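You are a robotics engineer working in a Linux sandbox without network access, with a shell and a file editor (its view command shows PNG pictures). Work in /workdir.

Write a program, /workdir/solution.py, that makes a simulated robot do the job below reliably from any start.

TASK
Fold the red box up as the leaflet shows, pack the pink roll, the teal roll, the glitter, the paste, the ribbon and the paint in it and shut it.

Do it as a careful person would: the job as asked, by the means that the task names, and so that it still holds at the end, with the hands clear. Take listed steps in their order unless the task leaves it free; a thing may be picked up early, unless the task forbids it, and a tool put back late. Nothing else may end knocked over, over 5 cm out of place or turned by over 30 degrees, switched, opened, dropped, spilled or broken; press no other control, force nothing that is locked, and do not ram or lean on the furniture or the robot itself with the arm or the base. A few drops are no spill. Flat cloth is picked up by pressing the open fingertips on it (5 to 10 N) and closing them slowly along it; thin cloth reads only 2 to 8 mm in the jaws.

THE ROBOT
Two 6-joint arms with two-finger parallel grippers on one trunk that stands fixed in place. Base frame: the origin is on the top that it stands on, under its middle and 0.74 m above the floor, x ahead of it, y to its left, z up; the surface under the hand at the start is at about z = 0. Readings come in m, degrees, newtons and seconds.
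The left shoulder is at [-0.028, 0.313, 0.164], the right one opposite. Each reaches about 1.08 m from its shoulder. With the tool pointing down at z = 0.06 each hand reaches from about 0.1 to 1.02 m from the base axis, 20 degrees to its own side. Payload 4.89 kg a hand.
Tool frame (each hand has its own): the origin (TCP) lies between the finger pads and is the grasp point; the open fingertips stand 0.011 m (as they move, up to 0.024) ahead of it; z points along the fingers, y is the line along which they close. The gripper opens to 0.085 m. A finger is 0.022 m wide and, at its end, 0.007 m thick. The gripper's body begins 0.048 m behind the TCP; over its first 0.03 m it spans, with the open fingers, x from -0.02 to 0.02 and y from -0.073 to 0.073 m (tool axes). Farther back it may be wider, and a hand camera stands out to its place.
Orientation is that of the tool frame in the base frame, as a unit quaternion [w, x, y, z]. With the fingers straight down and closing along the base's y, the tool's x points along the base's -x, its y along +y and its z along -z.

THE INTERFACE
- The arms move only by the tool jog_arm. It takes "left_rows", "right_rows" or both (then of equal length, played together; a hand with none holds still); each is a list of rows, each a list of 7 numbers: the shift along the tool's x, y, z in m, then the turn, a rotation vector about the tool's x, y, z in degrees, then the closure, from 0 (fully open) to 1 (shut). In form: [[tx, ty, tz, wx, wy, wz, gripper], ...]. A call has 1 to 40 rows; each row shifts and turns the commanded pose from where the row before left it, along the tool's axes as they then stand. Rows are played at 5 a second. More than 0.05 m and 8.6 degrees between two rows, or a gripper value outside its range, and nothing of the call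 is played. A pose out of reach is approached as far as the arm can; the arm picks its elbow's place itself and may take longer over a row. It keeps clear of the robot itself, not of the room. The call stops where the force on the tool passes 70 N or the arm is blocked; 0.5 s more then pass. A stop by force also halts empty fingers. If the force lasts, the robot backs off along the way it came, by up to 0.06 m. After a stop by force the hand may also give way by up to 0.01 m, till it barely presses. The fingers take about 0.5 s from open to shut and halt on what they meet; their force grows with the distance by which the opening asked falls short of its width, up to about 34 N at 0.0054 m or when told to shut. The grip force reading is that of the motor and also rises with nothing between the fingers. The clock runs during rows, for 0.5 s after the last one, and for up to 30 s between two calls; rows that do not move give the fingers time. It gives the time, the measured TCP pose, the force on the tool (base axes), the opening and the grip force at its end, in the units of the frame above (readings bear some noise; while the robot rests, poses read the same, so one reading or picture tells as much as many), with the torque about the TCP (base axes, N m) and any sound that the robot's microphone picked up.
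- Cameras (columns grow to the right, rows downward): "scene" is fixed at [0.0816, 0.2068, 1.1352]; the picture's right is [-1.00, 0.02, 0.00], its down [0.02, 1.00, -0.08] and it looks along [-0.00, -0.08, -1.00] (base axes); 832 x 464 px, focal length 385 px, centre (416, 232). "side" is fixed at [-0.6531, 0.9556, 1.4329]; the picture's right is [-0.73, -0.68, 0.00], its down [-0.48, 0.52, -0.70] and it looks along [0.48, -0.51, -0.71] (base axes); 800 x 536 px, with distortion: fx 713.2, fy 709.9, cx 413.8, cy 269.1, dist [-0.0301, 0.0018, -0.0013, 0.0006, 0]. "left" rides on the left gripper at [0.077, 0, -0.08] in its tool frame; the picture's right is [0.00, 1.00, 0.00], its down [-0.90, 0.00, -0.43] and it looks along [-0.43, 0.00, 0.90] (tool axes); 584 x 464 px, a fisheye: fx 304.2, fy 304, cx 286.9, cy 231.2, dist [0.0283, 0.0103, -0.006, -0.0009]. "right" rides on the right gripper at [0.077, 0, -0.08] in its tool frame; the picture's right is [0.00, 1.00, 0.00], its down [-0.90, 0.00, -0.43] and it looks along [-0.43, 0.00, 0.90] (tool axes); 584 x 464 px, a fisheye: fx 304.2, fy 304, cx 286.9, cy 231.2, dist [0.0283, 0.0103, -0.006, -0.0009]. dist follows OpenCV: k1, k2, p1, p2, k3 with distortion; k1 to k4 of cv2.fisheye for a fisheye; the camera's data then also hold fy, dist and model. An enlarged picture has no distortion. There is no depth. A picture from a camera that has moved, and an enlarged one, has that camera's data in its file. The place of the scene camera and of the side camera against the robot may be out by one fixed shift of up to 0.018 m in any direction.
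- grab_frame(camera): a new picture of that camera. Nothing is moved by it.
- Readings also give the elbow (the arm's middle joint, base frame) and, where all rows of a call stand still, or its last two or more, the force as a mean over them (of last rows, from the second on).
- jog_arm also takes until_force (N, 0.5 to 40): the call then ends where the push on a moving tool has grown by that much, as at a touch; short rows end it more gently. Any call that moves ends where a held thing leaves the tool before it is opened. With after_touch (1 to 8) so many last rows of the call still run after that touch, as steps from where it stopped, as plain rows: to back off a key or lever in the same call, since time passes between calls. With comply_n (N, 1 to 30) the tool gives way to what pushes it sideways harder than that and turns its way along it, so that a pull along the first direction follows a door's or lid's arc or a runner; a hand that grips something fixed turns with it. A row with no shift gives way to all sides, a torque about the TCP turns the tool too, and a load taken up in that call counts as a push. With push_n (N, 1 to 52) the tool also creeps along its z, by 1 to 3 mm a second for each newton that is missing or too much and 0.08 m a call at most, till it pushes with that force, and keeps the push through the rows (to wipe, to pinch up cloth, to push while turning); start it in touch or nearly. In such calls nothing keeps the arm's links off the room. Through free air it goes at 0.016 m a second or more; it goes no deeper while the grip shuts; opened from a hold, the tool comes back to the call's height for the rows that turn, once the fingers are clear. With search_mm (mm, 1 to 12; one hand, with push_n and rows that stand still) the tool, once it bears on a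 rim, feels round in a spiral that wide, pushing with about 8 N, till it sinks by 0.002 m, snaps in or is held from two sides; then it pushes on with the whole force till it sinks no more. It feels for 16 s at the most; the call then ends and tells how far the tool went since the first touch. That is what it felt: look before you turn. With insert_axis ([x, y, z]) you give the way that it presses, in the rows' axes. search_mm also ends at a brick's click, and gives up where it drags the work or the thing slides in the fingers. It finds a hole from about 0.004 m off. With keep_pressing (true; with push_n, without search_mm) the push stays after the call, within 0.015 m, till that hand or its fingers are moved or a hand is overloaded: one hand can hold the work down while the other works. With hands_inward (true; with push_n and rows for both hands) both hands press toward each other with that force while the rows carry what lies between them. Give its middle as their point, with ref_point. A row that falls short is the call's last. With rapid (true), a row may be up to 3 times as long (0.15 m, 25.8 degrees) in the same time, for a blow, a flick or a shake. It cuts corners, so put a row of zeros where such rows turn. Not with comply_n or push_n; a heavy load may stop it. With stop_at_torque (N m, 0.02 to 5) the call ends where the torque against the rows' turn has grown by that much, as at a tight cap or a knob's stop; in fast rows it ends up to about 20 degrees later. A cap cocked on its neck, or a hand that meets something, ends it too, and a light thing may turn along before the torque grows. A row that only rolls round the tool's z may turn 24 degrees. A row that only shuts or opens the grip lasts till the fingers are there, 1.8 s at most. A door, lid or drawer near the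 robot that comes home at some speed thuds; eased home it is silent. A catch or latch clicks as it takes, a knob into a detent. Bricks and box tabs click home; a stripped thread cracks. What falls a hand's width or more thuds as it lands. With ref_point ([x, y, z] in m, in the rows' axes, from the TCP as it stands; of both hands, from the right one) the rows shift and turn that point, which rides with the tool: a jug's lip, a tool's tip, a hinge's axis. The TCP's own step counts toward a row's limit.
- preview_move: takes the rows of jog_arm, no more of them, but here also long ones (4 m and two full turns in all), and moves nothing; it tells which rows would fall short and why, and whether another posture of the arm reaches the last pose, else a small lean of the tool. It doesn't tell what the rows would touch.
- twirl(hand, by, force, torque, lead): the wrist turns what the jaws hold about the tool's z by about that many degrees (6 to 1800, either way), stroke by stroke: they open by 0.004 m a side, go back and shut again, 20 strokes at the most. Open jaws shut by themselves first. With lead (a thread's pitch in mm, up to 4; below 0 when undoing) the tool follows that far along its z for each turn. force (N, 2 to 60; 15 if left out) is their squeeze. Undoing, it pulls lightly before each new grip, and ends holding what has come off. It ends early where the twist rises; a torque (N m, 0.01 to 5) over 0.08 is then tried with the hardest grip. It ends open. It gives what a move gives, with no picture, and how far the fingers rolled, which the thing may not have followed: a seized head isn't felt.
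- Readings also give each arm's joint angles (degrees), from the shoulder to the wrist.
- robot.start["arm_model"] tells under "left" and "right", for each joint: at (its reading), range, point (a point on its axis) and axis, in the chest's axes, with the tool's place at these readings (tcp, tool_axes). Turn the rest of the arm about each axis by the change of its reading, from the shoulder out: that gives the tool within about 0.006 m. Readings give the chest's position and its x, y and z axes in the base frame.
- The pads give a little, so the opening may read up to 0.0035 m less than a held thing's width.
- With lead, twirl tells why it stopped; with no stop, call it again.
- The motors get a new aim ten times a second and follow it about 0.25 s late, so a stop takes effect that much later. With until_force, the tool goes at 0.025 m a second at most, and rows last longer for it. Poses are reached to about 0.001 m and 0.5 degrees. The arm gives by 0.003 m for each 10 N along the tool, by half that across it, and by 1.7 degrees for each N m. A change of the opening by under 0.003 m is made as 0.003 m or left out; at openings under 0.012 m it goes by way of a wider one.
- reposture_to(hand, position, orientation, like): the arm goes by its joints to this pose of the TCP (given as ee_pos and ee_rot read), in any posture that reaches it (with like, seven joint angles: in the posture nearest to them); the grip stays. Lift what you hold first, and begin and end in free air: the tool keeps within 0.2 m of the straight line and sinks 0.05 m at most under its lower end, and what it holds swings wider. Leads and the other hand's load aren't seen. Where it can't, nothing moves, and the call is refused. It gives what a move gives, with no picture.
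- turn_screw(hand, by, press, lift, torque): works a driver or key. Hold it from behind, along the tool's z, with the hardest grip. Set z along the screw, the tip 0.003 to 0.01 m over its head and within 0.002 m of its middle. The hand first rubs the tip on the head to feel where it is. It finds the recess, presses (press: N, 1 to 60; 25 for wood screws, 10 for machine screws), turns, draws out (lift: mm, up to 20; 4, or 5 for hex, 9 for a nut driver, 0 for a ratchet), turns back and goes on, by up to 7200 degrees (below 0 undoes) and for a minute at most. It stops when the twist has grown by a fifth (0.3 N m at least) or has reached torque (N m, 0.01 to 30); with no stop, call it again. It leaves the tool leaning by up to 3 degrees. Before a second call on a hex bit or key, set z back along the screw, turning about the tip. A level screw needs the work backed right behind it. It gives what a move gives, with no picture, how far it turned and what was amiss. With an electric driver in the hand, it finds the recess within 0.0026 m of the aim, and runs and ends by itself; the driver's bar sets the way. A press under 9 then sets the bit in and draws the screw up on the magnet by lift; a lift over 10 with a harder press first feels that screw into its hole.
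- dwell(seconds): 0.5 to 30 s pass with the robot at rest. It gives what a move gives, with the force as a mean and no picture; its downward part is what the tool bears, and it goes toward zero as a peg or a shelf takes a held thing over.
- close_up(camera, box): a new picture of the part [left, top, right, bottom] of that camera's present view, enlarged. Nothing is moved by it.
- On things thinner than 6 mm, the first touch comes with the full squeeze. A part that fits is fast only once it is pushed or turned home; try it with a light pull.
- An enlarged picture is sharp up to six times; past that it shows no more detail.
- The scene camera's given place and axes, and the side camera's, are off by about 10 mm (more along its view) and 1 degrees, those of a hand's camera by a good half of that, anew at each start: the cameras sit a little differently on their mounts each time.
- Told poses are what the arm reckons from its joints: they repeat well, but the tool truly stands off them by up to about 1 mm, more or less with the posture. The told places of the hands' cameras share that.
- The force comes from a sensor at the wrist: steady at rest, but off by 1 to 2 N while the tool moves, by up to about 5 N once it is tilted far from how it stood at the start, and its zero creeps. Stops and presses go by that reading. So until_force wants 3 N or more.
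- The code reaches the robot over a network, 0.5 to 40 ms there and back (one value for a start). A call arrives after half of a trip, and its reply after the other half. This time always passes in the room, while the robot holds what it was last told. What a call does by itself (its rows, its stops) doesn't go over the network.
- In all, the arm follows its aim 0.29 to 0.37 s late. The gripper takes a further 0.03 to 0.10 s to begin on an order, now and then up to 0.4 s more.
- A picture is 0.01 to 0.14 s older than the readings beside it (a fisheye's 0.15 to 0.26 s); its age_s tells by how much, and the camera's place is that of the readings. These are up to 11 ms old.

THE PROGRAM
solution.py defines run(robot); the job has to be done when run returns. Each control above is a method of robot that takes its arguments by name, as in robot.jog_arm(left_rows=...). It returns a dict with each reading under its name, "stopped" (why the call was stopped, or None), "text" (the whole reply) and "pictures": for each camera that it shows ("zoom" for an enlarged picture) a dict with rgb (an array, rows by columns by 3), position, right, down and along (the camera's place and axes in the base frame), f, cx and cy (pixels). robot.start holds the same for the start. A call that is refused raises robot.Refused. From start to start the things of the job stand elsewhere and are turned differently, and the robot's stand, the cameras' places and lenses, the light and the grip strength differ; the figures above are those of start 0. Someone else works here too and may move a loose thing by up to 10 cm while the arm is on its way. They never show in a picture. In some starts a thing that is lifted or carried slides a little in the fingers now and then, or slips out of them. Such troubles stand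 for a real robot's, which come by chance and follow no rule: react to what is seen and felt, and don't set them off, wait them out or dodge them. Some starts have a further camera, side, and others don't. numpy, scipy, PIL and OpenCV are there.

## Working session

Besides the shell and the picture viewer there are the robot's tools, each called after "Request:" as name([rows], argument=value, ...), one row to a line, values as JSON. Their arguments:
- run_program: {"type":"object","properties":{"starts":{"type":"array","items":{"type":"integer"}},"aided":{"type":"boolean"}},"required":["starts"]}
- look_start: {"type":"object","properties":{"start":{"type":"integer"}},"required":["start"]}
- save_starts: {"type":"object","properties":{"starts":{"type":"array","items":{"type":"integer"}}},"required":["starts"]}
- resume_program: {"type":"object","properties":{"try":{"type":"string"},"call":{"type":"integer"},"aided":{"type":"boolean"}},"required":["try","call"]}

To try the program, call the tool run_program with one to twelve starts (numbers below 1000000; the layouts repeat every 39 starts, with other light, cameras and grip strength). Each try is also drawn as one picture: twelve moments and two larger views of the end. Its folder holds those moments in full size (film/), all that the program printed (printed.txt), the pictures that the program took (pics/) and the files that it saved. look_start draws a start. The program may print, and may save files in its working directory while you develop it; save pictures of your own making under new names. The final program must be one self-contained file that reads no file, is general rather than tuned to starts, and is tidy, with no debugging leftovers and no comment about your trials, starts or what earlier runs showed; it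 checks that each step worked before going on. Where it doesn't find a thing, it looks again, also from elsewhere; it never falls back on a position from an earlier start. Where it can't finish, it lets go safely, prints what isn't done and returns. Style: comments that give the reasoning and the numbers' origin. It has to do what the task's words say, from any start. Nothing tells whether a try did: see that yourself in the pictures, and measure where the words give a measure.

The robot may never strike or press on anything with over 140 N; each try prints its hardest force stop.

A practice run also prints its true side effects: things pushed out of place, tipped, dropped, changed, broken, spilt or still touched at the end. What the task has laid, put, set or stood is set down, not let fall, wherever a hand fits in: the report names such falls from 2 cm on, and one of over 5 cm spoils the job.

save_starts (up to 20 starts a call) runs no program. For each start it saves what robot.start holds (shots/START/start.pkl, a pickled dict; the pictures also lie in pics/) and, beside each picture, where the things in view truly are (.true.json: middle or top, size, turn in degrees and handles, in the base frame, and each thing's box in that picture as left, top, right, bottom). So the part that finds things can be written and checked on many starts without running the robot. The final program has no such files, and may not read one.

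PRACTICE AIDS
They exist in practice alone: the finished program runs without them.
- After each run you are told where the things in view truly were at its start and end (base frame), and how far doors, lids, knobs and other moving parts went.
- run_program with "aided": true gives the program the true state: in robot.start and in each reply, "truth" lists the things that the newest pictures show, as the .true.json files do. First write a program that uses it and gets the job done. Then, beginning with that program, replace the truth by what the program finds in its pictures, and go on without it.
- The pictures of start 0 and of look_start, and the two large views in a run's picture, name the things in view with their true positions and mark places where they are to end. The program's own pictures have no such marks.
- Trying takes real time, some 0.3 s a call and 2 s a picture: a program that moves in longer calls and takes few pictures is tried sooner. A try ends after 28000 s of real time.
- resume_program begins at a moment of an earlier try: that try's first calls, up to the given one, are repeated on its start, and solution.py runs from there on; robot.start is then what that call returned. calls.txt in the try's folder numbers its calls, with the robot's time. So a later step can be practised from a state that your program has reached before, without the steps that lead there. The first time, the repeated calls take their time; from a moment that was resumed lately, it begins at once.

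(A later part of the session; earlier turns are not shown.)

```bash
cd /workdir; cat p3_tray.py
```

```text
# ---------------------------------------------------------------- poses by the box
OTHER = dict(zip(HANDS, HANDS[::-1]))
SIGN = {'left': 1, 'right': -1}
# Where the blank is worked on: here both arms get at all of it, between the post and the leaflet.
BENCH = dict(x=274, y=50, yaw=-8)
HOVER = 105       # fingertip height that clears the raised walls
LOCKED = {'front wall': 90, 'wall top': 84, 'inner wall': 96, 'left side': 89, 'right side': 89,
          'left front ear': 90, 'right front ear': 90}
SETTLE = 4        # seconds for a crease to take its set; it then keeps 0.58 of the angle it was held at


def on_panel(shape, panel, point, axes, gap=0, corner=(0, 0)):
    """Pose that brings the fingertips (or that corner of them, in tool x and y) to a point of a panel."""
    rot, shift = (part[NAMES.index(panel)] for part in frames(shape))
    return Pose(rot @ (point - axes @ vec(*corner, tip_ahead(gap))) + shift, rot @ axes, gap)


def by_box(shape, point, axes, gap=0, corner=(0, 0)):
    """The same for a point (u, v, height above the table)."""
    return on_panel(shape, 'floor', point - HALF * Z, axes, gap, corner)


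def sweep(shape, count, **goal):
    """Shapes in equal steps toward the goal; spaces in the names of creases are written as _."""
    goal = {name.replace('_', ' '): value for name, value in goal.items()}
    return [{**shape, **{n: shape.get(n, 0) + (v - shape.get(n, 0)) * i / count for n, v in goal.items()}}
            for i in range(1, count + 1)]


def search(view, shape, reach, swing):
    """The place and yaw near the given ones at which the card best covers the red in a picture."""
    inner = EDGE_AT[::3] - 6 * EDGE_OUT[::3]
    points = place(frames({**shape, 'x': 0, 'y': 0, 'yaw': 0}), EDGE_OF[::3], inner)
    red = (view.red > 0.35 * view.light).astype(np.float32)
    best = vec(shape['x'], shape['y'], shape['yaw'])
    for step, twist, count in ((16, 6, max(reach // 16, swing // 6)), (5, 2, 4)):
        cover = cv2.GaussianBlur(red, (0, 0), step / 3)
        span = np.arange(-count, count + 1)
        shifts = np.array([(x, y, 0) for x in span * step for y in span * step]) + vec(*best[:2], 0)
        yaws = best[2] + span * twist
        score = [view.sample(cover, view.project(shifts[:, None] + points @ turn(Z, a).T)).sum(1) for a in yaws]
        i, j = np.unravel_index(np.argmax(score), np.shape(score))
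        best = vec(*shifts[j, :2], yaws[i])
    return {**shape, **dict(zip(('x', 'y', 'yaw'), best))}


# ---------------------------------------------------------------- the tray
class Tray:
    """Finds the blank and folds its lower part, steps 2 to 6 of the leaflet."""

    def __init__(self, robot):
        self.robot, self.arms = robot, Arms(robot)
        self.cameras = {hand: Camera(robot.start['pictures'][hand]) for hand in HANDS}
        self.shape = dict(x=200, y=50, yaw=0)      # only the middle of the first search

    def angle(self, crease):
        return self.shape.get(crease, 0)

    def finger(self, point, axes, gap=0, corner=(0, 0)):
        return by_box(self.shape, vec(*point), axes, gap, corner)

    def stands_at(self, spot):
        off = vec(*[self.shape[k] - spot[k] for k in spot])
        return np.hypot(*off[:2]) < 11 and abs(off[2]) < 5

    def view(self, hand):
        return View(self.robot.grab_frame(camera=hand)['pictures'][hand], self.cameras[hand])

    def track(self, views, unknown=(), calibrate=(), reaches=(7, 3.5, 2)):
        """Fit the shape to these views; unknown maps creases to the angles to try. Tells if it fits."""
        shape = self.shape
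        for crease in unknown:
            shape = scan(views, shape, crease, unknown[crease])
        # Ears show only against red and the wall top is too narrow, so their angles are not refined.
        spread = {n: 10 if n in unknown else 3 for n in NAMES
                  if (shape.get(n) or n in unknown) and not n.endswith(('ear', 'top'))}
        shape, agree = fit(views, shape, {'x': 5, 'y': 5, 'yaw': 2, **spread}, calibrate, reaches)
        # Shadows and cut edges make up to 4 % of the points clash, a shift by some centimetres 10 % or more.
        good = sum(agree.values()) >= 30 and np.concatenate([v.clashes(shape) for v in views]).mean() < 0.08
        if good:
            self.shape = shape
        return good

    def look(self, hands=HANDS, unknown=(), **how):
        if not self.track([self.view(hand) for hand in hands], unknown, **how):
            raise Trouble('the box is not as it should be')

    def survey(self, unknown=()):
        """Look for the box from high above, if need be from further places. Gives the view."""
        for at, camera in ((vec(270, 20, 240), 250), (vec(230, -60, 270), 200), (vec(250, 110, 290), 100)):
            self.arms.travel(left=[Pose(at, pointing(camera), 85)], right=[Pose(vec(450, -260, 240), pointing(-40))])
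            view, known = self.view('left'), self.shape
            self.shape = search(view, known, 150, 50)
            if self.track([view], unknown, reaches=(14, 8, 4, 2.5)):
                return view
            self.shape = known
        raise Trouble('the box is not to be seen')

    def withdraw(self):
        """Open whatever is pinched, then draw both hands back along their fingers and up."""
        ways = {}
        for hand, aim in self.arms.aim.items():
            aim = aim.opened(max(aim.gap, self.arms.measured(hand).gap + 12) if self.arms.measured(hand).gap > 1.5 else 0)
            out = aim.backed(50).slowly(12)
            ways[hand] = [aim] * 3 + [out, out.moved(Z * max(0, 150 - out.at[2])).slowly(30)] if aim.at[2] < 260 else [aim]
        self.arms.move(**ways)

    def ensure(self, crease, least, step, *args):
        """Repeat a step till the crease is seen to stay at that angle; after trouble, find the box anew."""
        for _ in range(4):
            try:
                if self.angle(crease) < least:
                    step(*args)
            except Trouble as trouble:
                print(f'{crease}: {trouble}')
                self.withdraw()
                self.survey({crease: (80, 0) if crease.endswith('ear') else range(0, 95, 4)})
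            if self.angle(crease) >= least:
                return
        raise Trouble(f'the {crease} does not stay folded')

    def drag_tips(self, shape, z):
        return {'left': by_box(shape, vec(25, -50, z), pointing(120)),
                'right': by_box(shape, vec(225, -50, z + 1), pointing(-60, 10, -45))}

    def calibrate(self):
        """Views of the still flat card from different sides show how the cameras sit on their mounts."""
        for _ in range(3):
            views = [self.survey()]
            self.arms.travel(**{hand: [pose] for hand, pose in self.drag_tips(self.shape, HOVER).items()})
            if self.track(views + [self.view(hand) for hand in HANDS], (), list(self.cameras.values()), (14, 8, 4, 2.5, 2)):
                return
            for camera in self.cameras.values():
                camera.mount = np.zeros(6)
        raise Trouble('the box does not keep still')

    def to_bench(self):
        """Two fingertips pressed on floor and lid slide and turn the blank to the bench."""
        for _ in range(3):
            if self.stands_at(BENCH):
                return
            self.arms.travel(**{hand: [pose] for hand, pose in self.drag_tips(self.shape, HOVER).items()})
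            self.look()
            # The card creeps under the fingers: it follows 94 % of their way and 80 % of their turn.
            goal = {k: self.shape[k] + (BENCH[k] - self.shape[k]) / share for k, share in zip(BENCH, (0.94, 0.94, 0.8))}
            start = self.drag_tips(self.shape, 3)
            self.press(start, 13)
            sunk = {hand: self.arms.aim[hand].at - start[hand].at for hand in HANDS}
            way = max(np.linalg.norm(pose.at - start[hand].at) for hand, pose in self.drag_tips(goal, 3).items())
            path = [self.drag_tips(shape, 3) for shape in sweep(self.shape, int(way / 6) + 1, **goal)]
            self.arms.move(1, **{hand: [step[hand].moved(sunk[hand]) for step in path] for hand in HANDS})
            self.let_up(*HANDS)
            self.shape.update(BENCH)
            self.look(reaches=(16, 8, 4, 2))

    def press(self, touching, force, **others):
        """Press these hands down from the poses in which they just touch; the arm gives 1 mm for 3 N."""
        idle = {hand: self.arms.force(hand) for hand in touching}
        self.arms.move(2, **others, **{hand: [pose.moved(5 * Z).slowly(25), pose.moved(-Z * force / 3.3).slowly(4)]
                                       for hand, pose in touching.items()})
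        for hand in touching:
            for _ in range(3):
                missing = force - (self.arms.force(hand) - idle[hand])[2]
                if abs(missing) < force / 4:
                    break
                self.arms.go(hand, self.arms.aim[hand].moved(-Z * np.clip(missing / 3, -4, 3)), rest=2)
            else:
                raise Trouble('the card is not under the finger')

    def rise(self, hand):
        aim = self.arms.aim[hand]
        return [aim.moved(12 * Z).slowly(6), aim.moved(Z * max(12, HOVER + 25 - aim.at[2]))]

    def let_up(self, *hands):
        self.arms.move(2, **{hand: self.rise(hand) for hand in hands})

    def begin(self, hand, start, holder, force=20, push=None):
        """Bring one hand over its start and hold the floor down with the other, after a last look.

        start and holder give the poses for the shape as it then is; push is the way the card will be pushed."""
        arms, other = self.arms, OTHER[hand]
        self.to_bench()
        arms.travel(**{hand: [start().moved(HOVER * Z)], other: [holder().moved(HOVER * Z)]})
        self.look()
        idle = arms.force(other)
        self.press({other: holder()}, force, **{hand: [start().slowly(25)]})
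        if push is not None:
            # A pressing arm also shoves sideways (it gives 1 mm for 5 N there); turn that against the push.
            astray = arms.force(other) - idle - 6 * turn(Z, self.shape['yaw']) @ push
            arms.go(other, arms.aim[other].moved(astray * (X + Y) / 5))

    def holder(self, u, v, camera, lean, toward):
        """The holding hand leans away from the other one, and so touches with a corner."""
        return lambda: self.finger((u, v, 3 + 9 * sin(lean)), pointing(camera, lean, toward))

    def peg(self, crease, out, camera_in=False):
        """Poses of the shut fingers, narrow side first, with their leading corner r out from a crease and z up."""
        axes = pointing(azimuth(out) + 180 * camera_in, 1.5, azimuth(-out))
        return lambda r, z: self.finger(crease + r * out + z * Z, axes, corner=(11 if camera_in else -11, 0))

    def swing_up(self, hand, peg, depth, push, angle):
        """Stand the peg on the table, push it against a flat panel's cut edge and let friction carry that up.

        The crease wants 3.5 N at the edge and the pads' friction is 0.6; the push has a reserve for
        the 1 mm (5 N) by which the arm may stray from the arc."""
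        arms, clear = self.arms, depth + 4
        idle, outward = arms.force(hand), unit(peg(1, 0).at - peg(0, 0).at)
        z = -1.5
        for _ in range(3):
            arms.go(hand, peg(clear, z).slowly(2.5), rest=2)
            weight = (arms.force(hand) - idle)[2]
            if weight > 1.5:
                break
            z -= 1.5
        z += (weight - 3) / 3.2      # 3 N keep the tip on the table and still let it slide
        r = depth - 1.5
        arms.go(hand, peg(clear, z), peg(r, z).slowly(1.5), rest=2)
        while (missing := push - (arms.force(hand) - idle) @ outward) > 1.5 and r > depth - 7:
            r -= np.clip(missing / 4.5, 0.5, 2)
            arms.go(hand, peg(r, z), rest=2)
        arms.go(hand, *[peg(r - depth * (1 - cos(a)) + 0.7 * sin(a), z + (depth - 2) * sin(a))
                        for a in (3, *range(7, angle + 1, 6))])

    def carry_up(self, hand, peg, r, z, give, angle):
        """The same for an edge that is already z above the table; the radius gives that much under the load."""
        below, radius, first = min(z - 3, 15), np.hypot(r, z), azimuth((r, z))
        arc = [(radius - np.interp(a - first, (0, 15), (1.5, give)), a) for a in np.arange(first, angle, 4)]
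        self.arms.go(hand, peg(r + 5, z - below).slowly(25), peg(r, z - below).slowly(3),
                     *[peg(c * cos(a), c * sin(a) - below) for c, a in arc])

    def fold_side(self, hand):
        """Step 2. At 135 degrees its ears meet the card, so it ends a little short of upright."""
        s, name = SIGN[hand], hand + ' side'
        peg = self.peg(vec(-55 if s > 0 else 52, FLOOR_V * s, 0), s * Y, s > 0)
        # The holder stands nearly in line with the push, or the blank would turn about it.
        holder = self.holder(-35, -55, -40, 20, -60) if s > 0 else self.holder(45, 40, 140, 16, 145)
        self.begin(hand, lambda: peg(WALL + 4, 5), holder, 32, -s * Y)

        def face(a):
            return peg(38 * cos(a) + HALF * sin(a), HALF + 38 * sin(a) - HALF * cos(a)).slowly(6)

        if self.angle(name) < 9:
            self.swing_up(hand, peg, WALL, 15, 55)
        else:
            self.carry_up(hand, peg, WALL * cos(self.angle(name)), WALL * sin(self.angle(name)), 2.5, 62)
        self.arms.go(hand, peg(15, 37).slowly(5), *map(face, np.linspace(90, 139, 7)))
        self.arms.wait(SETTLE)
        self.arms.go(hand, face(115).slowly(12), face(90).slowly(12), peg(25, 42).slowly(15))
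        self.let_up(*HANDS)
        self.look(unknown={name: range(0, 95, 5)})

    def fold_ear(self, side, end):
        """Step 3. The left hand sweeps the front ears in, the right hand the back ones."""
        s, a = SIGN[side], -1 if end == 'front' else 1
        hand = 'left' if a < 0 else 'right'

        def behind(angle, gap=0):
            """The finger behind the ear, 36 mm from its crease and 20 up; it is 22 by 26 thick there."""
            wall = turn(X, -s * (90 - self.angle(side + ' side')))
            axes = pointing(-90 * a, np.interp(angle, (0, 80), (12 * (a < 0), 0)))      # leans off the post
            along, out = wall @ vec(a * cos(angle), -s * sin(angle), 0), wall @ vec(a * sin(angle), s * cos(angle), 0)
            thick = 11 * abs(out @ axes[:, 0]) + 13 * abs(out @ axes[:, 1]) + max(0, -30 * out[2])
            crease = vec(EAR_U * a, FLOOR_V * s, HALF) + 20 * wall @ Z
            return self.finger(crease + 36 * along + (thick + HALF + gap) * out, axes)

        holder = self.holder(55, -15 * s, 0, 22, 0) if a < 0 else self.holder(-28, -25 * s, 150, 20, 160)
        self.begin(hand, lambda: behind(0, 7), holder)
        self.arms.go(hand, *map(behind, np.linspace(0, 148, 16)))
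        self.arms.wait(SETTLE - 1)
        self.arms.go(hand, *map(behind, np.linspace(125, 60, 4)))
        self.let_up(*HANDS)
        self.look(unknown={f'{side} {end} ear': (80, 0)})

    def front_edge(self):
        """How far out from the front crease and how high the inner wall's cut edge lies."""
        frame = frames({**self.shape, 'x': 0, 'y': 0, 'yaw': 0})
        u, _, z = place(frame, [NAMES.index('inner wall')], vec(-FLOOR_U - FRONT_REACH, 0, -HALF)[None])[0]
        return -u - FLOOR_U, z

    def raise_front(self):
        """Step 4. Lifted by its far edge, the whole front would kink and slip off the peg. So the
        inner wall is first given a slight set, till the peg can stand well below that edge."""
        peg, inner = self.peg(vec(-FLOOR_U, 30, 0), -X, True), FRONT_REACH - WALL
        self.begin('left', lambda: peg(FRONT_REACH + 4, 5), self.holder(35, 25, 0, 22, 0), 30, X)
        for _ in range(3):
            if self.front_edge()[1] > 8:
                break
            self.swing_up('left', lambda r, z: peg(WALL + r, z), inner, 13, 43)
            self.arms.wait(SETTLE - 1)
            self.arms.go('left', peg(FRONT_REACH + 4, 34).slowly(6), peg(FRONT_REACH + 4, 60), rest=2)
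            self.look(['left'], {'wall top': range(0, 40, 2)})
            self.arms.go('left', peg(FRONT_REACH + 4, 8).slowly(25), rest=2)
        self.carry_up('left', peg, *self.front_edge(), 5, 64)
        self.arms.go('left', peg(20, 76).slowly(6), peg(-8, 76).slowly(6))
        self.arms.wait(SETTLE - 2)
        self.arms.go('left', peg(65, 72).slowly(15), peg(70, 120), rest=2)
        self.shape['inner wall'] = 5
        self.look(['left'], {'front wall': range(0, 80, 4), 'inner wall': range(0, 40, 8)})
        self.roll_front()

    def roll_front(self):
        """Steps 5 and 6: one finger pushes the inner wall over the ears and down while the other comes
        down outside and keeps the front wall up; the two squeeze; a press on top clicks the tabs home."""
        def inner(u, z, gap=0, lean=0, pace=5):
            """The pad of the inner finger at u and z."""
            return self.finger((u, 5, z), pointing(90, lean, 180), gap, (0, gap / 2)).slowly(pace)

        def path(*keys):
            """Short steps through these keys, so that the fingers keep time with the arm."""
            return [inner(*key) for a, b in zip(keys, keys[1:])
                    for key in np.linspace(a, b, int(np.abs(np.subtract(a, b)).max() / 4.5) + 2)[1:]]

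        arms = self.arms
        arms.go('left', inner(-150, 120, pace=45), inner(-150, 72, pace=25), inner(-100, 72, pace=10))
        arms.go('left', *path((-100, 72, 0, 0), (-76, 74, 28, 0), (-62, 72, 42, 5), (-50, 66, 54, 10), (-43, 56, 56, 15)), rest=2)
        arms.go('left', *path((-43, 56, 56, 15), (-43, 51, 44, 15), (-43, 44, 35, 12), (-43, 34, 34, 6), (-43, 22, 34, 0)), rest=2)
        # The hand rises as it shuts, so that the tabs can ride over the floor to their slots.
        arms.heard = ''
        arms.go('left', *[inner(gap - 73.5, z, gap) for gap, z in ((28, 22), (22, 23), (17, 24.5), (13, 25.5)) for _ in range(2)],
                inner(-63.7, 25.5, 9.3).opened(0), rest=3)
        arms.go('left', inner(-63.7, 22.5, 9.3).opened(0), rest=2)
        arms.go('left', *[inner(-55.8, 22.5, 25)] * 3, inner(-55.8, 66, 25, pace=20), *[inner(-67.5, 66, pace=20)] * 3)
        self.press({'left': self.finger((-67.5, 5, 55), pointing(90))}, 20)
        self.let_up(*HANDS)
        if 'click' in arms.heard:
            self.shape.update(LOCKED)
        self.look(unknown={'front wall': range(90, 30, -6)})
```

```bash
cd /workdir; cat p4_lid.py; cat devlog.py; cat t1.py; cat build.py
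```

```text
# ---------------------------------------------------------------- the lid
# Where the box is put for each part of the lid, so that the right hand's swing clears walls and shelf.
ALONG, ACROSS = dict(x=262, y=55, yaw=-4), dict(x=262, y=80, yaw=-84)
KEEPS = 0.586      # share of the angle that a crease keeps after it was held there


def pinch(shape, crease):
    """The right hand's pose on a wing or the flap. It comes in aslant to the crease, so that it stays
    clear of the lid when the part is bent far over."""
    if crease == 'flap':
        at, along, slant = vec(280, -40, 0), Y, 42
    else:
        at, along, slant = vec(223, 110 * PANELS[crease][2][1], 0), X, 45
    z = -cos(slant) * along - sin(slant) * vec(*PANELS[crease][2], 0)
    return on_panel(shape, crease, at, np.c_[np.cross(Z, z), Z, z], 3).opened(0)


class Box(Tray):
    """Steps 7 to 9. The left hand holds the box by its front wall, the right one folds."""

    def holding(self):
        return self.arms.aim['left'].gap == 0 and 5 < self.arms.measured('left').gap < 14

    def handle(self):
        return self.finger((-68.3, 0, 18), pointing(90), 9)

    def take(self):
        if self.holding():
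            return
        self.arms.travel(left=[self.handle().opened(30).moved(90 * Z)], right=self.right_aside())
        self.look(['left'])
        grip = self.handle().opened(30)
        self.arms.go('left', grip.moved(45 * Z), grip.slowly(15), grip.opened(0), rest=3)
        if not self.holding():
            raise Trouble('the front wall is not in the fingers')

    def let_go(self):
        if self.holding():
            loose = self.arms.aim['left'].opened(24)
            self.arms.go('left', loose, loose, loose, loose.moved(45 * Z).slowly(15), loose.moved(100 * Z))

    def right_aside(self):
        aim = self.arms.aim['right']
        return [aim.moved(Z * max(0, 150 - aim.at[2])), Pose(vec(450, -260, 150), pointing(-40), 30)]

    def steer(self, count, pinched=None, **goal):
        """Lead the held box to the goal in so many rows; the right hand goes along with what it pinches."""
        shapes, grip = sweep(self.shape, count, **goal), self.arms.aim['left']
        was, there = (part[0] for part in frames(self.shape))
        floors = [(rots[0] @ was.T, shifts[0]) for rots, shifts in map(frames, shapes)]
        ways = {'left': [Pose(rot @ (grip.at - there) + shift, rot @ grip.axes) for rot, shift in floors]}
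        if pinched:
            ways['right'] = [pinch(shape, pinched) for shape in shapes]
        self.arms.move(**ways)
        self.shape = shapes[-1]

    def carry(self, spot, pitch=0):
        self.take()
        if pitch or not self.stands_at(spot):
            way = max(np.hypot(self.shape['x'] - spot['x'], self.shape['y'] - spot['y']) / 12,
                      abs(self.shape['yaw'] - spot['yaw']) / 6, pitch / 5)
            self.steer(int(way) + 1, **spot, pitch=pitch)

    def fold_pinched(self, crease, peak):
        """Step 8 for one part. A lid that still lies flat is tipped up with the box, so that
        a finger gets under it, and its back wall is raised first (step 7)."""
        arms, flat = self.arms, self.angle('back wall') < 20
        if not self.stands_at(ALONG if crease == 'right wing' else ACROSS):
            arms.travel(right=self.right_aside())
        self.carry(ALONG if crease == 'right wing' else ACROSS, 26 - self.angle('back wall') if flat else 0)

        def before():
            return pinch(self.shape, crease).opened(30).backed(50)

        arms.travel(right=[before().moved(20 * Z), before()])
        self.look(unknown={'back wall': self.angle('back wall') + np.arange(-12, 13, 3)})
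        arms.go('right', before(), before().backed(-50).slowly(15), pinch(self.shape, crease), rest=3)
        if flat:
            self.steer(6, crease, pitch=0, back_wall=26)
            self.steer(10, crease, back_wall=90)
            arms.wait(SETTLE - 1)
            self.steer(5, crease, back_wall=55)
        self.steer(20, crease, back_wall=40 if crease == 'flap' else 48, **{crease: peak})
        arms.wait(SETTLE)
        self.steer(9, crease, back_wall=45, **{crease: peak * KEEPS})
        loose = arms.aim['right'].opened(16)
        arms.go('right', loose, loose, loose, loose.backed(42).slowly(15), rest=2)
        self.look(unknown={'back wall': range(0, 64, 3), crease: range(0, 110, 6)})

    def squeeze_flap(self):
        """Squeezed flat against the lid, the flap springs back to some 100 degrees. Only past 99 does
        its edge swing down inside the front wall when the lid is shut."""
        def over(angle, extra=0):
            """One finger on the flap, 36 mm from its crease; the other passes just under the lid."""
            gap = 36 * sin(angle) + 5 + extra
            z = turn(Z, 6) @ -X
            point = vec(255.4 + 36 * cos(angle) + 1.5 * sin(angle) + extra, 0, gap / 2 - 3.5 - extra / 2)
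            return on_panel(self.shape, 'lid', point, np.c_[np.cross(Z, z), Z, z], gap)

        arms = self.arms
        self.carry(ACROSS)
        start = over(self.angle('flap'), 6)
        arms.travel(right=[start.backed(25).moved(30 * Z), start.backed(25)])
        self.look(unknown={'back wall': self.angle('back wall') + np.arange(-9, 10, 3)})
        arms.go('right', over(self.angle('flap'), 6).slowly(15), *map(over, np.arange(self.angle('flap'), 166, 7)),
                over(170).opened(0), rest=2)
        arms.wait(SETTLE)
        arms.go('right', *map(over, np.arange(160, 90, -12)), over(95, 6).backed(30).slowly(15), rest=2)
        self.look(unknown={'back wall': range(21, 64, 3), 'flap': range(60, 120, 5)})

    def shut(self):
        """Step 9. Pushed near its crease, the lid first takes the back wall upright and then swings down."""
        arms = self.arms
        if not self.stands_at(ALONG):
            arms.travel(right=self.right_aside())
            self.carry(ALONG)
        self.let_go()
        axes = pointing(-60, 58, -58)

        def behind(wall, lid, gap=0):
            shape = {**self.shape, 'back wall': wall, 'lid': lid}
            rot = turn(Y, -wall - lid)
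            # The corner of the fingertips that is nearest to the lid does the pushing.
            corner = np.sign((rot @ Z) @ axes[:, :2]) * (11, 7)
            point = vec(122.5 + np.interp(lid, (30, 90), (45, 80)), -62, -HALF - gap)
            return on_panel(shape, 'lid', point, rot.T @ axes, corner=corner)

        def holder():
            return self.finger((-78, 30, 53.5), pointing(180, 8, 180))

        def start():
            return behind(self.angle('back wall'), self.angle('lid'), 14)

        arms.travel(left=[holder().moved(60 * Z)], right=[start().backed(70).moved(-40 * Y)])
        self.look(unknown={'back wall': range(21, 64, 3)})
        self.press({'left': holder()}, 24, right=[start().backed(40), start().slowly(15)])
        arms.heard = ''
        arms.go('right', *[behind(wall, 0) for wall in np.linspace(self.angle('back wall'), 90, 9)], rest=2)
        for part in ((6, 37), (42, 61), (64, 76), (79, 86), (88, 93)):
            arms.go('right', *[behind(90, lid) for lid in range(*part, 6 if part[0] < 60 else 3)], rest=2)
            self.view('right'); self.view('left')
        arms.wait(SETTLE)
        arms.go('right', arms.aim['right'].moved(15 * Z).slowly(4), rest=2)
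        self.view('right')
        self.let_up(*HANDS)
        self.shape.update({'back wall': 90, 'left back ear': 90, 'right back ear': 90})
        self.look(unknown={'lid': range(90, 20, -5), 'back wall': range(90, 40, -5)})
# ---- development only
import sys as _sys, pickle as _pickle, builtins as _b, os as _os
_SHORT={'left side':'Ls','right side':'Rs','right back ear':'Rb','left back ear':'Lb','right front ear':'Rf','left front ear':'Lf','front wall':'F','wall top':'T','inner wall':'I','back wall':'B','lid':'Lid','flap':'Fl','right wing':'Rw','left wing':'Lw'}
_LOG=open('log.txt','w'); _TRUTH={}; _CALLS=[0]
def log(*a): _b.print(*a,file=_LOG,flush=True)
def _fm(v): return '('+' '.join('%.1f'%x for x in v)+')'
def _where():
    f=_sys._getframe(2)
    while f.f_code.co_name in('go','move','wait','look','_move','note','<listcomp>','begin','track','let_up','travel','steer'): f=f.f_back
    return '%s:%d'%(f.f_code.co_name,f.f_lineno)
_note0=Arms.note
def _note(self,reply):
    self.reply=reply; _CALLS[0]+=1; s=_JOB[0].shape; R=turn(Z,s['yaw']); out=[]
    for h in HANDS:
        m=self.measured(h); f=self.force(h); tip=m.at+m.axes[:,2]*tip_ahead(m.gap)
        out.append('%s%s F%s w%.1f'%(h[0],_fm((tip-vec(s['x'],s['y'],0))@R),_fm(f@R),m.gap))
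    ex=[l for l in reply['text'].split('head pan')[-1].split('\n')[1:] if 'stops so far' not in l and not l.startswith(('left_','right_','chest','time')) and not l.startswith('stopped in') and l.strip()]
    log('#%d %.0fs'%(_CALLS[0],reply['time']),_where(),' | '.join(out),' / '.join(ex)[:120],('STOP '+reply['stopped'][:100]) if reply['stopped'] else '')
    _note0(self,reply)
Arms.note=_note
def _view(self,hand):
    r=self.robot.grab_frame(camera=hand); _CALLS[0]+=1
    for t in r.get('truth') or []: _TRUTH[t['name'].replace('red box ','').replace('lid wing','wing').replace('lid flap','flap')+('%d'%(len([k for k in _TRUTH if k.startswith('roll')])) if t['name']=='roll' else '')]=t
    if _sys._getframe(1).f_code.co_name not in('look','<listcomp>','survey','calibrate'): log('  #%d SEE'%_CALLS[0],hand,' '.join('%s=%.0f'%(k,_TRUTH[n]['now']) for n,k in _SHORT.items() if n in _TRUTH)); _TRUTH.clear()
    return View(r['pictures'][hand],self.cameras[hand])
Tray.view=_view
_fit0=fit; _AGREE=[0,0]
def fit(*a,**k):
    r=_fit0(*a,**k); _AGREE[:]=sum(r[1].values()),r[0]; return r
_track0=Tray.track
def _track(self,views,unknown=(),*a,**k):
    ok=_track0(self,views,unknown,*a,**k); s=self.shape; b=_TRUTH.get('red box')
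    log('  #%d LOOK'%_CALLS[0],_where(),'ok' if ok else 'BAD',_AGREE[0],'%.2f'%np.concatenate([v.clashes(_AGREE[1]) for v in views]).mean(),'%.1f %.1f %.1f'%(s['x'],s['y'],s['yaw']),'[%.0f %.0f %.0f]'%(b['centre'][0]*1000,b['centre'][1]*1000,b['yaw']+90) if b else '',
        ' '.join('%s=%.0f%s'%(k,s.get(n,0),'[%.0f]'%_TRUTH[n]['now'] if n in _TRUTH else '') for n,k in _SHORT.items() if n in unknown or s.get(n) or abs(_TRUTH.get(n,{}).get('now',0))>2))
    _TRUTH.clear(); _pickle.dump((s,{h:(c.gain,c.mount) for h,c in self.cameras.items()},self.arms.aim and {h:tuple(p) for h,p in self.arms.aim.items()}),open('state_%d.pkl'%_CALLS[0],'wb'))
    return ok
Tray.track=_track
_JOB=[None]; _init0=Tray.__init__
def _init(self,robot): _JOB[0]=self; _init0(self,robot)
Tray.__init__=_init
def resumed(cls,robot,start,calls,state=None,shape=None):
    """a job in the middle of an earlier try"""
    _CALLS[0]=calls; r=robot.start
    if 'left_ee_pos' not in r or 'left_grip_width' not in r: r=robot.dwell(seconds=0.5); _CALLS[0]+=1
    class P:
        def __getattr__(s,k): return getattr(robot,k)
    p=P(); p.start=dict(r,pictures=_pickle.load(open('/workdir/shots/%d/start.pkl'%(start%39),'rb'))['pictures']); j=cls(p)
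    for h in HANDS:
        if j.arms.aim[h].gap<11: j.arms.aim[h]=j.arms.aim[h].opened(0)
    if state:
        j.shape,c,aim=_pickle.load(open('/workdir/runs/'+state,'rb'))
        for h in HANDS: j.cameras[h].gain,j.cameras[h].mount=c[h]
    else:
        for h,m in _pickle.load(open('/workdir/mount1.pkl','rb')).items(): j.cameras[h].mount=m
    if shape: j.shape={**j.shape,**shape}
    return j
def first_half(j):
    j.calibrate()
    for h in HANDS: j.ensure(h+' side',65,j.fold_side,h)
    for e,s in(('front','left'),('front','right'),('back','right'),('back','left')): j.ensure(f'{s} {e} ear',60,j.fold_ear,s,e)
    j.raise_front()
    if j.angle('front wall')<84: raise Trouble('front')
def second_half(j):
    j.fold_pinched('right wing',150); j.fold_pinched('left wing',150); j.fold_pinched('flap',125); j.squeeze_flap(); j.shut()
def run(robot):
    j=Box(robot)
    try: first_half(j); second_half(j)
    except Trouble as t:
        log('TROUBLE',t); print('TROUBLE',t); j.view('left'); j.view('right')
"""build.py [tail]: join the parts (and a development tail) into solution.py"""
import sys,glob
def source(): return ''.join(open(f).read() for f in sorted(glob.glob('/workdir/p[0-9]_*.py')))
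if __name__=='__main__':
    s=source()
    if len(sys.argv)>1: s+='\n\n'+open('/workdir/devlog.py').read()+'\n'+open(sys.argv[1]).read()
    open('/workdir/solution.py','w').write(s)
```

```bash
cd /workdir; cat runs/033_start17/log.txt; echo; tail -42 runs/033_start35/log.txt; ls runs/033_start35 runs/033_start35/pics | head -80
```

```text
#1 5s survey:541 l(69.8 -30.0 230.2) F(0.6 -1.0 0.1) w85.0 | r(249.6 -310.5 215.8) F(-0.2 -0.3 0.1) w0.0 left joints allow a turn about the tool's z of: [290.0, -60.0] / right joints allow a turn about the tool's z of: [310.0 
  #2 LOOK survey:544 BAD 53 0.11 189.0 82.0 16.0 [150 68 13] 
#3 8s survey:541 l(29.6 -110.2 259.7) F(0.4 0.0 -0.1) w85.0 | r(249.5 -310.7 215.9) F(0.1 -0.2 0.1) w0.0 left joints allow a turn about the tool's z of: [250.0, -100.0] / right joints allow a turn about the tool's z of: [310. 
  #4 LOOK survey:544 BAD 54 0.09 184.0 71.0 16.0 [150 68 13] 
#5 12s survey:541 l(49.8 59.3 280.9) F(0.2 -0.6 0.0) w85.0 | r(249.5 -310.6 215.9) F(0.2 0.0 0.0) w0.0 left joints allow a turn about the tool's z of: [130.0, -210.0] / right joints allow a turn about the tool's z of: [310. 
  #6 LOOK survey:544 BAD 59 0.08 168.0 76.0 18.0 [150 68 13] 
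TROUBLE the box is not to be seen
  #7 SEE left Ls=-0 Rs=-0 Rb=0 Lb=0 B=-0 Lid=0 Rw=0 Lw=0
  #8 SEE right Ls=-0 Rs=-0 Rb=0 Lb=0 B=-0 Lid=0 Rw=0 Lw=0

#69 127s press:609 l(-27.2 24.0 6.4) F(-3.1 2.6 20.1) w0.0 | r(104.4 -121.5 10.2) F(-0.2 0.2 -0.1) w0.0  
#70 130s fold_ear:718 l(-27.1 23.9 6.4) F(-3.0 2.3 19.7) w0.0 | r(46.9 -62.3 32.1) F(1.0 0.9 -0.2) w0.0  
#71 134s fold_ear:719 l(-27.1 23.9 6.4) F(-2.6 2.3 19.6) w0.0 | r(47.1 -62.3 32.2) F(1.1 0.7 0.0) w0.0  
#72 136s fold_ear:720 l(-27.1 23.9 6.4) F(-2.8 2.1 20.2) w0.0 | r(106.4 -75.5 27.8) F(-0.6 0.2 0.3) w0.0  
#73 138s fold_ear:721 l(-28.0 24.7 107.2) F(0.2 -0.4 -0.3) w0.0 | r(106.2 -76.0 106.9) F(-0.2 0.3 -0.8) w0.0  
  #75 LOOK fold_ear:722 ok 281 0.01 270.3 49.8 -7.4 [271 49 -8] Ls=74[74] Rs=68[72] Rb=80[82] Rf=80[80] Lf=80[79]
#76 140s fold_ear:717 l(-27.3 -26.0 110.4) F(-0.4 -0.2 -0.3) w0.0 | r(104.6 118.1 117.9) F(-0.4 0.6 -0.5) w0.0  
  #78 LOOK fold_ear:717 ok 259 0.01 270.7 49.0 -7.2 [271 49 -8] Ls=72[74] Rs=70[72] Rb=80[82] Rf=80[80] Lf=80[79]
#79 143s press:609 l(-27.3 -25.8 6.4) F(-2.8 3.2 20.5) w0.0 | r(104.3 119.0 11.9) F(-0.3 -0.0 0.5) w0.0  
#80 147s fold_ear:718 l(-27.3 -25.9 6.4) F(-2.6 2.9 20.1) w0.0 | r(47.3 60.0 31.4) F(0.5 -0.6 -0.1) w0.0  
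#81 151s fold_ear:719 l(-27.3 -26.0 6.4) F(-2.3 2.6 20.0) w0.0 | r(47.3 60.0 31.3) F(0.2 -0.6 -0.1) w0.0  
#82 152s fold_ear:720 l(-27.2 -26.0 6.4) F(-2.4 2.5 19.9) w0.0 | r(106.2 72.9 26.5) F(-0.3 0.2 -0.8) w0.0  
#83 154s fold_ear:721 l(-27.4 -25.4 106.1) F(0.2 -0.5 -0.1) w0.0 | r(105.9 72.5 106.8) F(-0.1 0.2 -0.6) w0.0  
  #85 LOOK fold_ear:722 ok 252 0.01 270.6 48.8 -7.2 [272 48 -7] Ls=70[72] Rs=70[72] Rb=80[82] Lb=80[81] Rf=80[78] Lf=80[79]
#86 160s raise_front:734 l(-192.8 29.5 108.6) F(0.4 -1.1 -0.1) w0.0 | r(35.2 24.2 111.9) F(0.1 -0.1 -0.1) w0.0  
  #88 LOOK raise_front:734 ok 160 0.03 270.3 49.0 -7.4 [272 48 -7] Ls=72[72] Rs=70 Rb=80[82] Lb=80[81] Rf=80 Lf=80[79]
#89 163s press:609 l(-192.3 29.6 4.2) F(0.5 -0.4 0.5) w0.0 | r(35.2 24.9 6.2) F(-5.8 -6.3 25.7) w0.0  
#90 164s raise_front:734 l(-192.2 29.7 4.2) F(0.5 -0.7 0.5) w0.0 | r(35.2 24.9 6.1) F(1.1 -1.3 23.8) w0.0  
#91 166s swing_up:660 l(-192.2 29.3 0.2) F(-2.3 1.7 9.9) w0.0 | r(35.2 24.9 6.2) F(1.1 -1.5 23.6) w0.0  
#92 168s swing_up:667 l(-190.8 29.1 0.5) F(-13.7 1.2 9.7) w0.0 | r(35.3 24.9 6.2) F(1.4 -1.4 23.7) w0.0  
#93 170s swing_up:671 l(-175.5 29.3 36.0) F(-10.9 0.2 5.4) w0.0 | r(36.1 25.0 6.0) F(3.6 -0.7 23.2) w0.0  
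#94 174s raise_front:739 l(-174.9 29.2 36.2) F(-10.5 0.2 5.1) w0.0 | r(36.2 25.0 6.0) F(4.1 -0.6 23.2) w0.0  
#95 176s raise_front:740 l(-192.6 29.1 58.8) F(0.4 -0.7 -0.2) w0.0 | r(36.2 25.0 6.0) F(4.1 -0.9 23.4) w0.0  
  #96 LOOK raise_front:741 ok 34 0.03 270.9 49.0 -7.5 [273 49 -8] Ls=73[72] Rs=88[72] Rb=80[82] Lb=80[81] Rf=80 Lf=80[79] T=10[8] I=0[8]
#97 178s raise_front:742 l(-192.3 29.4 6.6) F(0.3 -0.4 0.3) w0.0 | r(35.6 25.0 6.0) F(3.6 -0.3 23.3) w0.0  
#98 182s carry_up:678 l(-131.1 29.5 81.0) F(-2.0 -1.9 0.4) w0.0 | r(35.5 25.0 6.0) F(3.6 -0.4 23.1) w0.0  
#99 185s raise_front:744 l(-73.5 29.5 74.7) F(-1.6 -0.8 2.4) w0.0 | r(35.5 25.0 6.0) F(3.6 -0.9 23.1) w0.0  
#100 188s raise_front:745 l(-74.0 29.5 74.6) F(-2.0 -0.2 0.6) w0.0 | r(35.5 25.0 6.0) F(3.6 -0.5 23.1) w0.0  
#101 190s raise_front:746 l(-151.9 29.8 118.1) F(0.2 -0.7 -0.2) w0.0 | r(35.4 25.1 6.0) F(3.5 -0.5 23.1) w0.0  
  #102 LOOK raise_front:748 ok 48 0.06 271.9 50.4 -7.5 [273 49 -8] Ls=72[72] Rs=88[72] Rb=80[82] Lb=80[81] Rf=80 Lf=80[79] F=48 T=10[9] I=5[8]
#103 195s roll_front:764 l(-99.5 5.0 70.6) F(-1.1 -1.0 0.3) w0.0 | r(34.4 23.6 6.0) F(3.1 -0.6 23.0) w0.0  
#104 200s roll_front:765 l(-69.6 4.4 51.6) F(-0.2 -0.7 6.8) w60.9 | r(34.4 23.6 6.0) F(2.9 -0.5 23.1) w0.0  
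#105 203s roll_front:766 l(-56.9 3.9 28.5) F(-0.7 0.4 15.6) w46.1 | r(34.3 23.5 6.0) F(3.0 -0.3 23.1) w0.0  
#106 211s roll_front:769 l(-66.5 4.2 29.3) F(1.3 -0.1 7.1) w44.1 | r(34.2 23.5 6.0) F(2.5 -0.7 23.5) w0.0  
#107 212s roll_front:771 l(-65.8 4.0 27.3) F(1.9 -0.5 9.3) w44.7 | r(34.2 23.5 6.0) F(2.3 -0.2 23.3) w0.0  
#108 221s roll_front:772 l(-67.1 4.8 65.3) F(-0.7 0.6 2.5) w0.0 | r(34.1 23.5 6.1) F(2.2 -0.5 23.4) w0.0  
#109 223s press:609 l(-64.5 4.7 57.1) F(0.6 4.6 26.9) w0.0 | r(34.1 23.5 6.1) F(2.0 -0.6 23.3) w0.0  
#110 225s roll_front:774 l(-67.3 4.5 104.7) F(0.3 -0.5 -0.4) w0.0 | r(30.8 21.7 107.9) F(-0.3 0.3 -0.3) w0.0  
  #112 LOOK roll_front:777 ok 168 0.01 280.2 47.7 -7.2 [282 47 -8] Ls=78[79] Rs=77 Rb=80[82] Lb=80[81] Rf=80[81] Lf=80[80] F=68[54] T=10[28] I=7[28]
TROUBLE front
  #113 SEE left Ls=79 Rb=82 Lb=81 Rf=81 Lf=80 F=54 T=28 I=28
  #114 SEE right Ls=79 Rb=82 Lb=81 Rf=81 Lf=80 F=54 T=28 I=28
runs/033_start35:
calls.txt
film
film.png
log.txt
pics
printed.txt
solution.py
state_102.pkl
state_112.pkl
state_13.pkl
state_16.pkl
state_2.pkl
state_29.pkl
state_32.pkl
state_45.pkl
state_48.pkl
state_5.pkl
state_55.pkl
state_58.pkl
state_65.pkl
state_68.pkl
state_75.pkl
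state_78.pkl
state_8.pkl
state_85.pkl
state_88.pkl
state_96.pkl

runs/033_start35/pics:
000_left.json
000_left.png
000_right.json
000_right.png
000_scene.json
000_scene.png
000_side.json
000_side.png
002_left.json
002_left.png
005_left.json
005_left.png
006_right.json
006_right.png
008_left.json
008_left.png
009_right.json
009_right.png
014_left.json
014_left.png
015_right.json
015_right.png
018_left.json
018_left.png
019_right.json
019_right.png
034_left.json
034_left.png
035_right.json
035_right.png
038_left.json
038_left.png
039_right.json
039_right.png
054_left.json
054_left.png
055_right.json
055_right.png
058_left.json
058_left.png
059_right.json
059_right.png
067_left.json
067_left.png
068_right.json
068_right.png
070_left.json
070_left.png
071_right.json
071_right.png
```

```bash
cd /workdir; tail -16 runs/033_start9/log.txt; echo; tail -16 runs/033_start8/log.txt; ls runs/033_start35/pics | tail -14; ls runs/033_start17/pics; cat tl.py; cat mont.py
```

```text
#109 203s raise_front:745 l(-74.1 29.4 75.4) F(-1.7 0.8 2.0) w0.0 | r(35.0 22.8 6.6) F(2.7 -0.5 26.0) w0.0  
#110 206s raise_front:746 l(-152.5 29.8 118.6) F(-0.1 0.9 -0.9) w0.0 | r(34.8 22.8 6.7) F(2.2 0.0 25.9) w0.0 left joints allow a turn about the tool's z of: [40.0, -310.0] 
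  #111 LOOK raise_front:748 ok 61 0.02 278.4 47.0 -8.3 [276 48 -8] Ls=73[73] Rs=68[70] Rb=80[83] Lb=80[81] Rf=80 Lf=80[78] F=47 T=14[9] I=-1[11]
#112 210s roll_front:764 l(-99.7 4.5 70.7) F(-0.3 1.2 -0.4) w0.0 | r(31.9 24.4 6.7) F(2.2 -0.1 26.1) w0.0 left joints allow a turn about the tool's z of: [120.0, -220.0] 
#113 215s roll_front:765 l(-69.5 3.9 52.0) F(0.5 1.1 6.1) w61.6 | r(31.8 24.3 6.7) F(2.1 -0.1 25.9) w0.0 left joints allow a turn about the tool's z of: [130.0, -220.0] 
#114 218s roll_front:766 l(-58.6 3.9 28.2) F(-0.7 -0.7 9.3) w55.1 | r(31.8 24.3 6.7) F(2.1 -0.3 26.0) w0.0 left joints allow a turn about the tool's z of: [120.0, -220.0] 
#115 226s roll_front:769 l(-66.8 4.1 31.2) F(1.3 -0.2 6.4) w51.1 | r(31.7 24.4 6.7) F(1.9 -0.0 25.9) w0.0 left joints allow a turn about the tool's z of: [120.0, -220.0] 
#116 228s roll_front:771 l(-67.1 4.1 28.7) F(2.0 0.4 6.1) w56.2 | r(31.6 24.4 6.7) F(1.9 -0.0 26.0) w0.0 left joints allow a turn about the tool's z of: [120.0, -220.0] 
#117 237s roll_front:772 l(-68.0 3.9 65.9) F(-0.6 0.8 2.6) w0.0 | r(31.5 24.4 6.7) F(1.6 -0.3 26.5) w0.0 left joints allow a turn about the tool's z of: [120.0, -220.0] 
#118 239s press:609 l(-64.5 4.1 59.7) F(0.7 6.8 31.4) w0.0 | r(31.5 24.4 6.7) F(1.4 -0.2 26.0) w0.0 left joints allow a turn about the tool's z of: [120.0, -220.0] 
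#119 240s press:616 l(-65.3 4.1 59.8) F(0.6 3.5 23.4) w0.0 | r(31.5 24.4 6.7) F(1.5 -0.1 26.1) w0.0 left joints allow a turn about the tool's z of: [120.0, -220.0] 
#120 242s roll_front:774 l(-67.8 4.3 105.1) F(0.0 0.4 -0.7) w0.0 | r(27.9 22.5 107.6) F(-0.7 -0.3 -0.8) w0.0 left joints allow a turn about the tool's z of: [120.0, -220.0] / right joints allow a turn about the tool's z of: [310. 
  #122 LOOK roll_front:777 ok 79 0.03 279.3 48.7 -8.2 [289 46 -8] Ls=82[80] Rs=77 Rb=80[83] Lb=80[81] Rf=80[80] Lf=80[80] F=65[53] T=14[18] I=24[32]
TROUBLE front
  #123 SEE left Ls=80 Rb=83 Lb=81 Rf=80 Lf=80 F=53 T=18 I=32
  #124 SEE right Ls=80 Rb=83 Lb=81 Rf=80 Lf=80 F=53 T=18 I=32

#116 212s raise_front:745 l(-75.3 30.4 74.9) F(-2.3 0.1 -0.2) w0.0 | r(33.6 25.7 6.2) F(4.8 -0.3 19.2) w0.0  
#117 215s raise_front:746 l(-153.6 29.6 118.5) F(-0.2 0.2 -0.4) w0.0 | r(33.5 25.8 6.2) F(4.7 -0.2 19.4) w0.0 left joints allow a turn about the tool's z of: [40.0, -310.0] 
  #118 LOOK raise_front:748 ok 36 0.07 275.2 50.2 -8.4 [276 50 -8] Ls=83[73] Rs=88[70] Rb=80[80] Lb=80[79] Rf=80 Lf=80[78] F=49 T=12[6] I=5[12]
#119 220s roll_front:764 l(-100.9 5.1 70.8) F(-1.7 -0.3 -0.4) w0.0 | r(34.4 25.8 6.2) F(4.1 -0.3 19.5) w0.0 left joints allow a turn about the tool's z of: [120.0, -220.0] 
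#120 225s roll_front:765 l(-70.9 5.0 50.8) F(-0.7 0.2 4.7) w60.7 | r(34.4 25.8 6.2) F(4.0 -0.4 19.5) w0.0 left joints allow a turn about the tool's z of: [130.0, -220.0] 
#121 229s roll_front:766 l(-57.0 4.1 32.5) F(-0.1 5.3 26.8) w43.9 | r(34.2 25.7 6.1) F(3.7 -0.6 19.5) w0.0 left joints allow a turn about the tool's z of: [120.0, -220.0] 
#122 236s roll_front:769 l(-66.7 4.5 30.3) F(2.3 1.3 9.4) w42.7 | r(34.0 25.7 6.1) F(3.1 -0.5 19.8) w0.0 left joints allow a turn about the tool's z of: [120.0, -220.0] 
#123 238s roll_front:771 l(-65.8 4.4 28.6) F(3.9 -0.4 12.0) w43.7 | r(33.9 25.7 6.1) F(3.1 -0.4 19.6) w0.0 left joints allow a turn about the tool's z of: [120.0, -220.0] 
#124 247s roll_front:772 l(-68.4 5.2 65.1) F(-0.6 0.4 2.5) w0.0 | r(33.4 25.5 5.9) F(1.8 -0.6 20.2) w0.0 left joints allow a turn about the tool's z of: [120.0, -220.0] 
#125 249s press:609 l(-64.9 5.2 60.6) F(-0.0 5.7 35.0) w0.0 | r(33.4 25.5 5.9) F(1.8 -1.0 19.8) w0.0 left joints allow a turn about the tool's z of: [120.0, -220.0] 
#126 250s press:616 l(-66.6 5.0 59.9) F(-0.8 5.4 23.7) w0.0 | r(33.4 25.5 5.9) F(1.6 -0.8 20.2) w0.0 left joints allow a turn about the tool's z of: [120.0, -220.0] 
#127 253s roll_front:774 l(-68.3 5.0 104.6) F(-0.1 0.3 -0.2) w0.0 | r(31.2 24.0 109.3) F(0.0 -0.3 0.5) w0.0 left joints allow a turn about the tool's z of: [120.0, -220.0] / right joints allow a turn about the tool's z of: [300. 
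  #129 LOOK roll_front:777 ok 202 0.01 281.4 50.3 -8.2 [281 49 -8] Ls=78[80] Rs=76 Rb=80[80] Lb=80[78] Rf=80[79] Lf=80[80] F=56[54] T=12[14] I=37[45]
TROUBLE front
  #130 SEE left Ls=80 Rb=80 Lb=78 Rf=79 Lf=80 F=54 T=14 I=45
  #131 SEE right Ls=80 Rb=80 Lb=78 Rf=79 Lf=80 F=54 T=14 I=45
108_right.json
108_right.png
117_left.json
117_left.png
124_left.json
124_left.png
136_left.json
136_left.png
137_right.json
137_right.png
138_left.json
138_left.png
139_right.json
139_right.png
000_left.json
000_left.png
000_right.json
000_right.png
000_scene.json
000_scene.png
000_side.json
000_side.png
002_left.json
002_left.png
005_left.json
005_left.png
007_left.json
007_left.png
008_left.json
008_left.png
010_right.json
010_right.png
"""looks of a try: (call, views, shape, log line)"""
import build,glob,cam,pickle,re,os
exec(build.source())
def looks(run):
    d='/workdir/runs/'+run; calls=[int(l.split()[0]) for l in open(d+'/calls.txt') if 'grab_frame' in l]
    pics=[f for f in sorted(glob.glob(d+'/pics/*.png')) if not os.path.basename(f).startswith('000')]
    if len(pics)<len(calls): calls=calls[len(calls)-len(pics):]
    P=dict(zip(calls,pics)); last=0
    for l in open(d+'/log.txt'):
        m=re.match(r'\s+#(\d+) LOOK',l)
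        if not m: continue
        n=int(m[1]); shape,c,aim=pickle.load(open(d+'/state_%d.pkl'%n,'rb')); vs=[]
        for k in range(last+1,n+1):
            if k in P:
                h='left' if 'left' in P[k] else 'right'; C=Camera.__new__(Camera); C.gain,C.mount=c[h]; vs.append(View(cam.load(P[k]),C)); vs[-1].file=P[k]
        last=n; yield n,vs,shape,l.strip()
def draw(v,shape):
    im=v.lens['rgb'][:,:,::-1].copy()
    for p in v.project(v.outline(shape)[2]): cv2.circle(im,tuple(np.int32(p*8)),8,(0,255,255),-1,cv2.LINE_AA,3)
    for p in v.match(shape,2)[3]: cv2.circle(im,tuple(np.int32(p*8)),8,(0,255,0),-1,cv2.LINE_AA,3)
    return im
import sys,cv2,numpy as np
# usage: mont.py out cols width files...
out=sys.argv[1]; c=int(sys.argv[2]); w=int(sys.argv[3]); fs=sys.argv[4:]
ims=[]
for f in fs:
    i=cv2.imread(f); i=cv2.resize(i,(w,int(i.shape[0]*w/i.shape[1])),interpolation=cv2.INTER_AREA)
    cv2.putText(i,f.split('/')[-1][:-4],(3,14),0,0.45,(0,255,255),1); ims.append(i)
h=max(i.shape[0] for i in ims)
ims=[np.pad(i,((0,h-i.shape[0]),(0,0),(0,0))) for i in ims]
while len(ims)%c: ims.append(ims[0]*0)
cv2.imwrite(out,np.vstack([np.hstack(ims[i:i+c]) for i in range(0,len(ims),c)]))
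```

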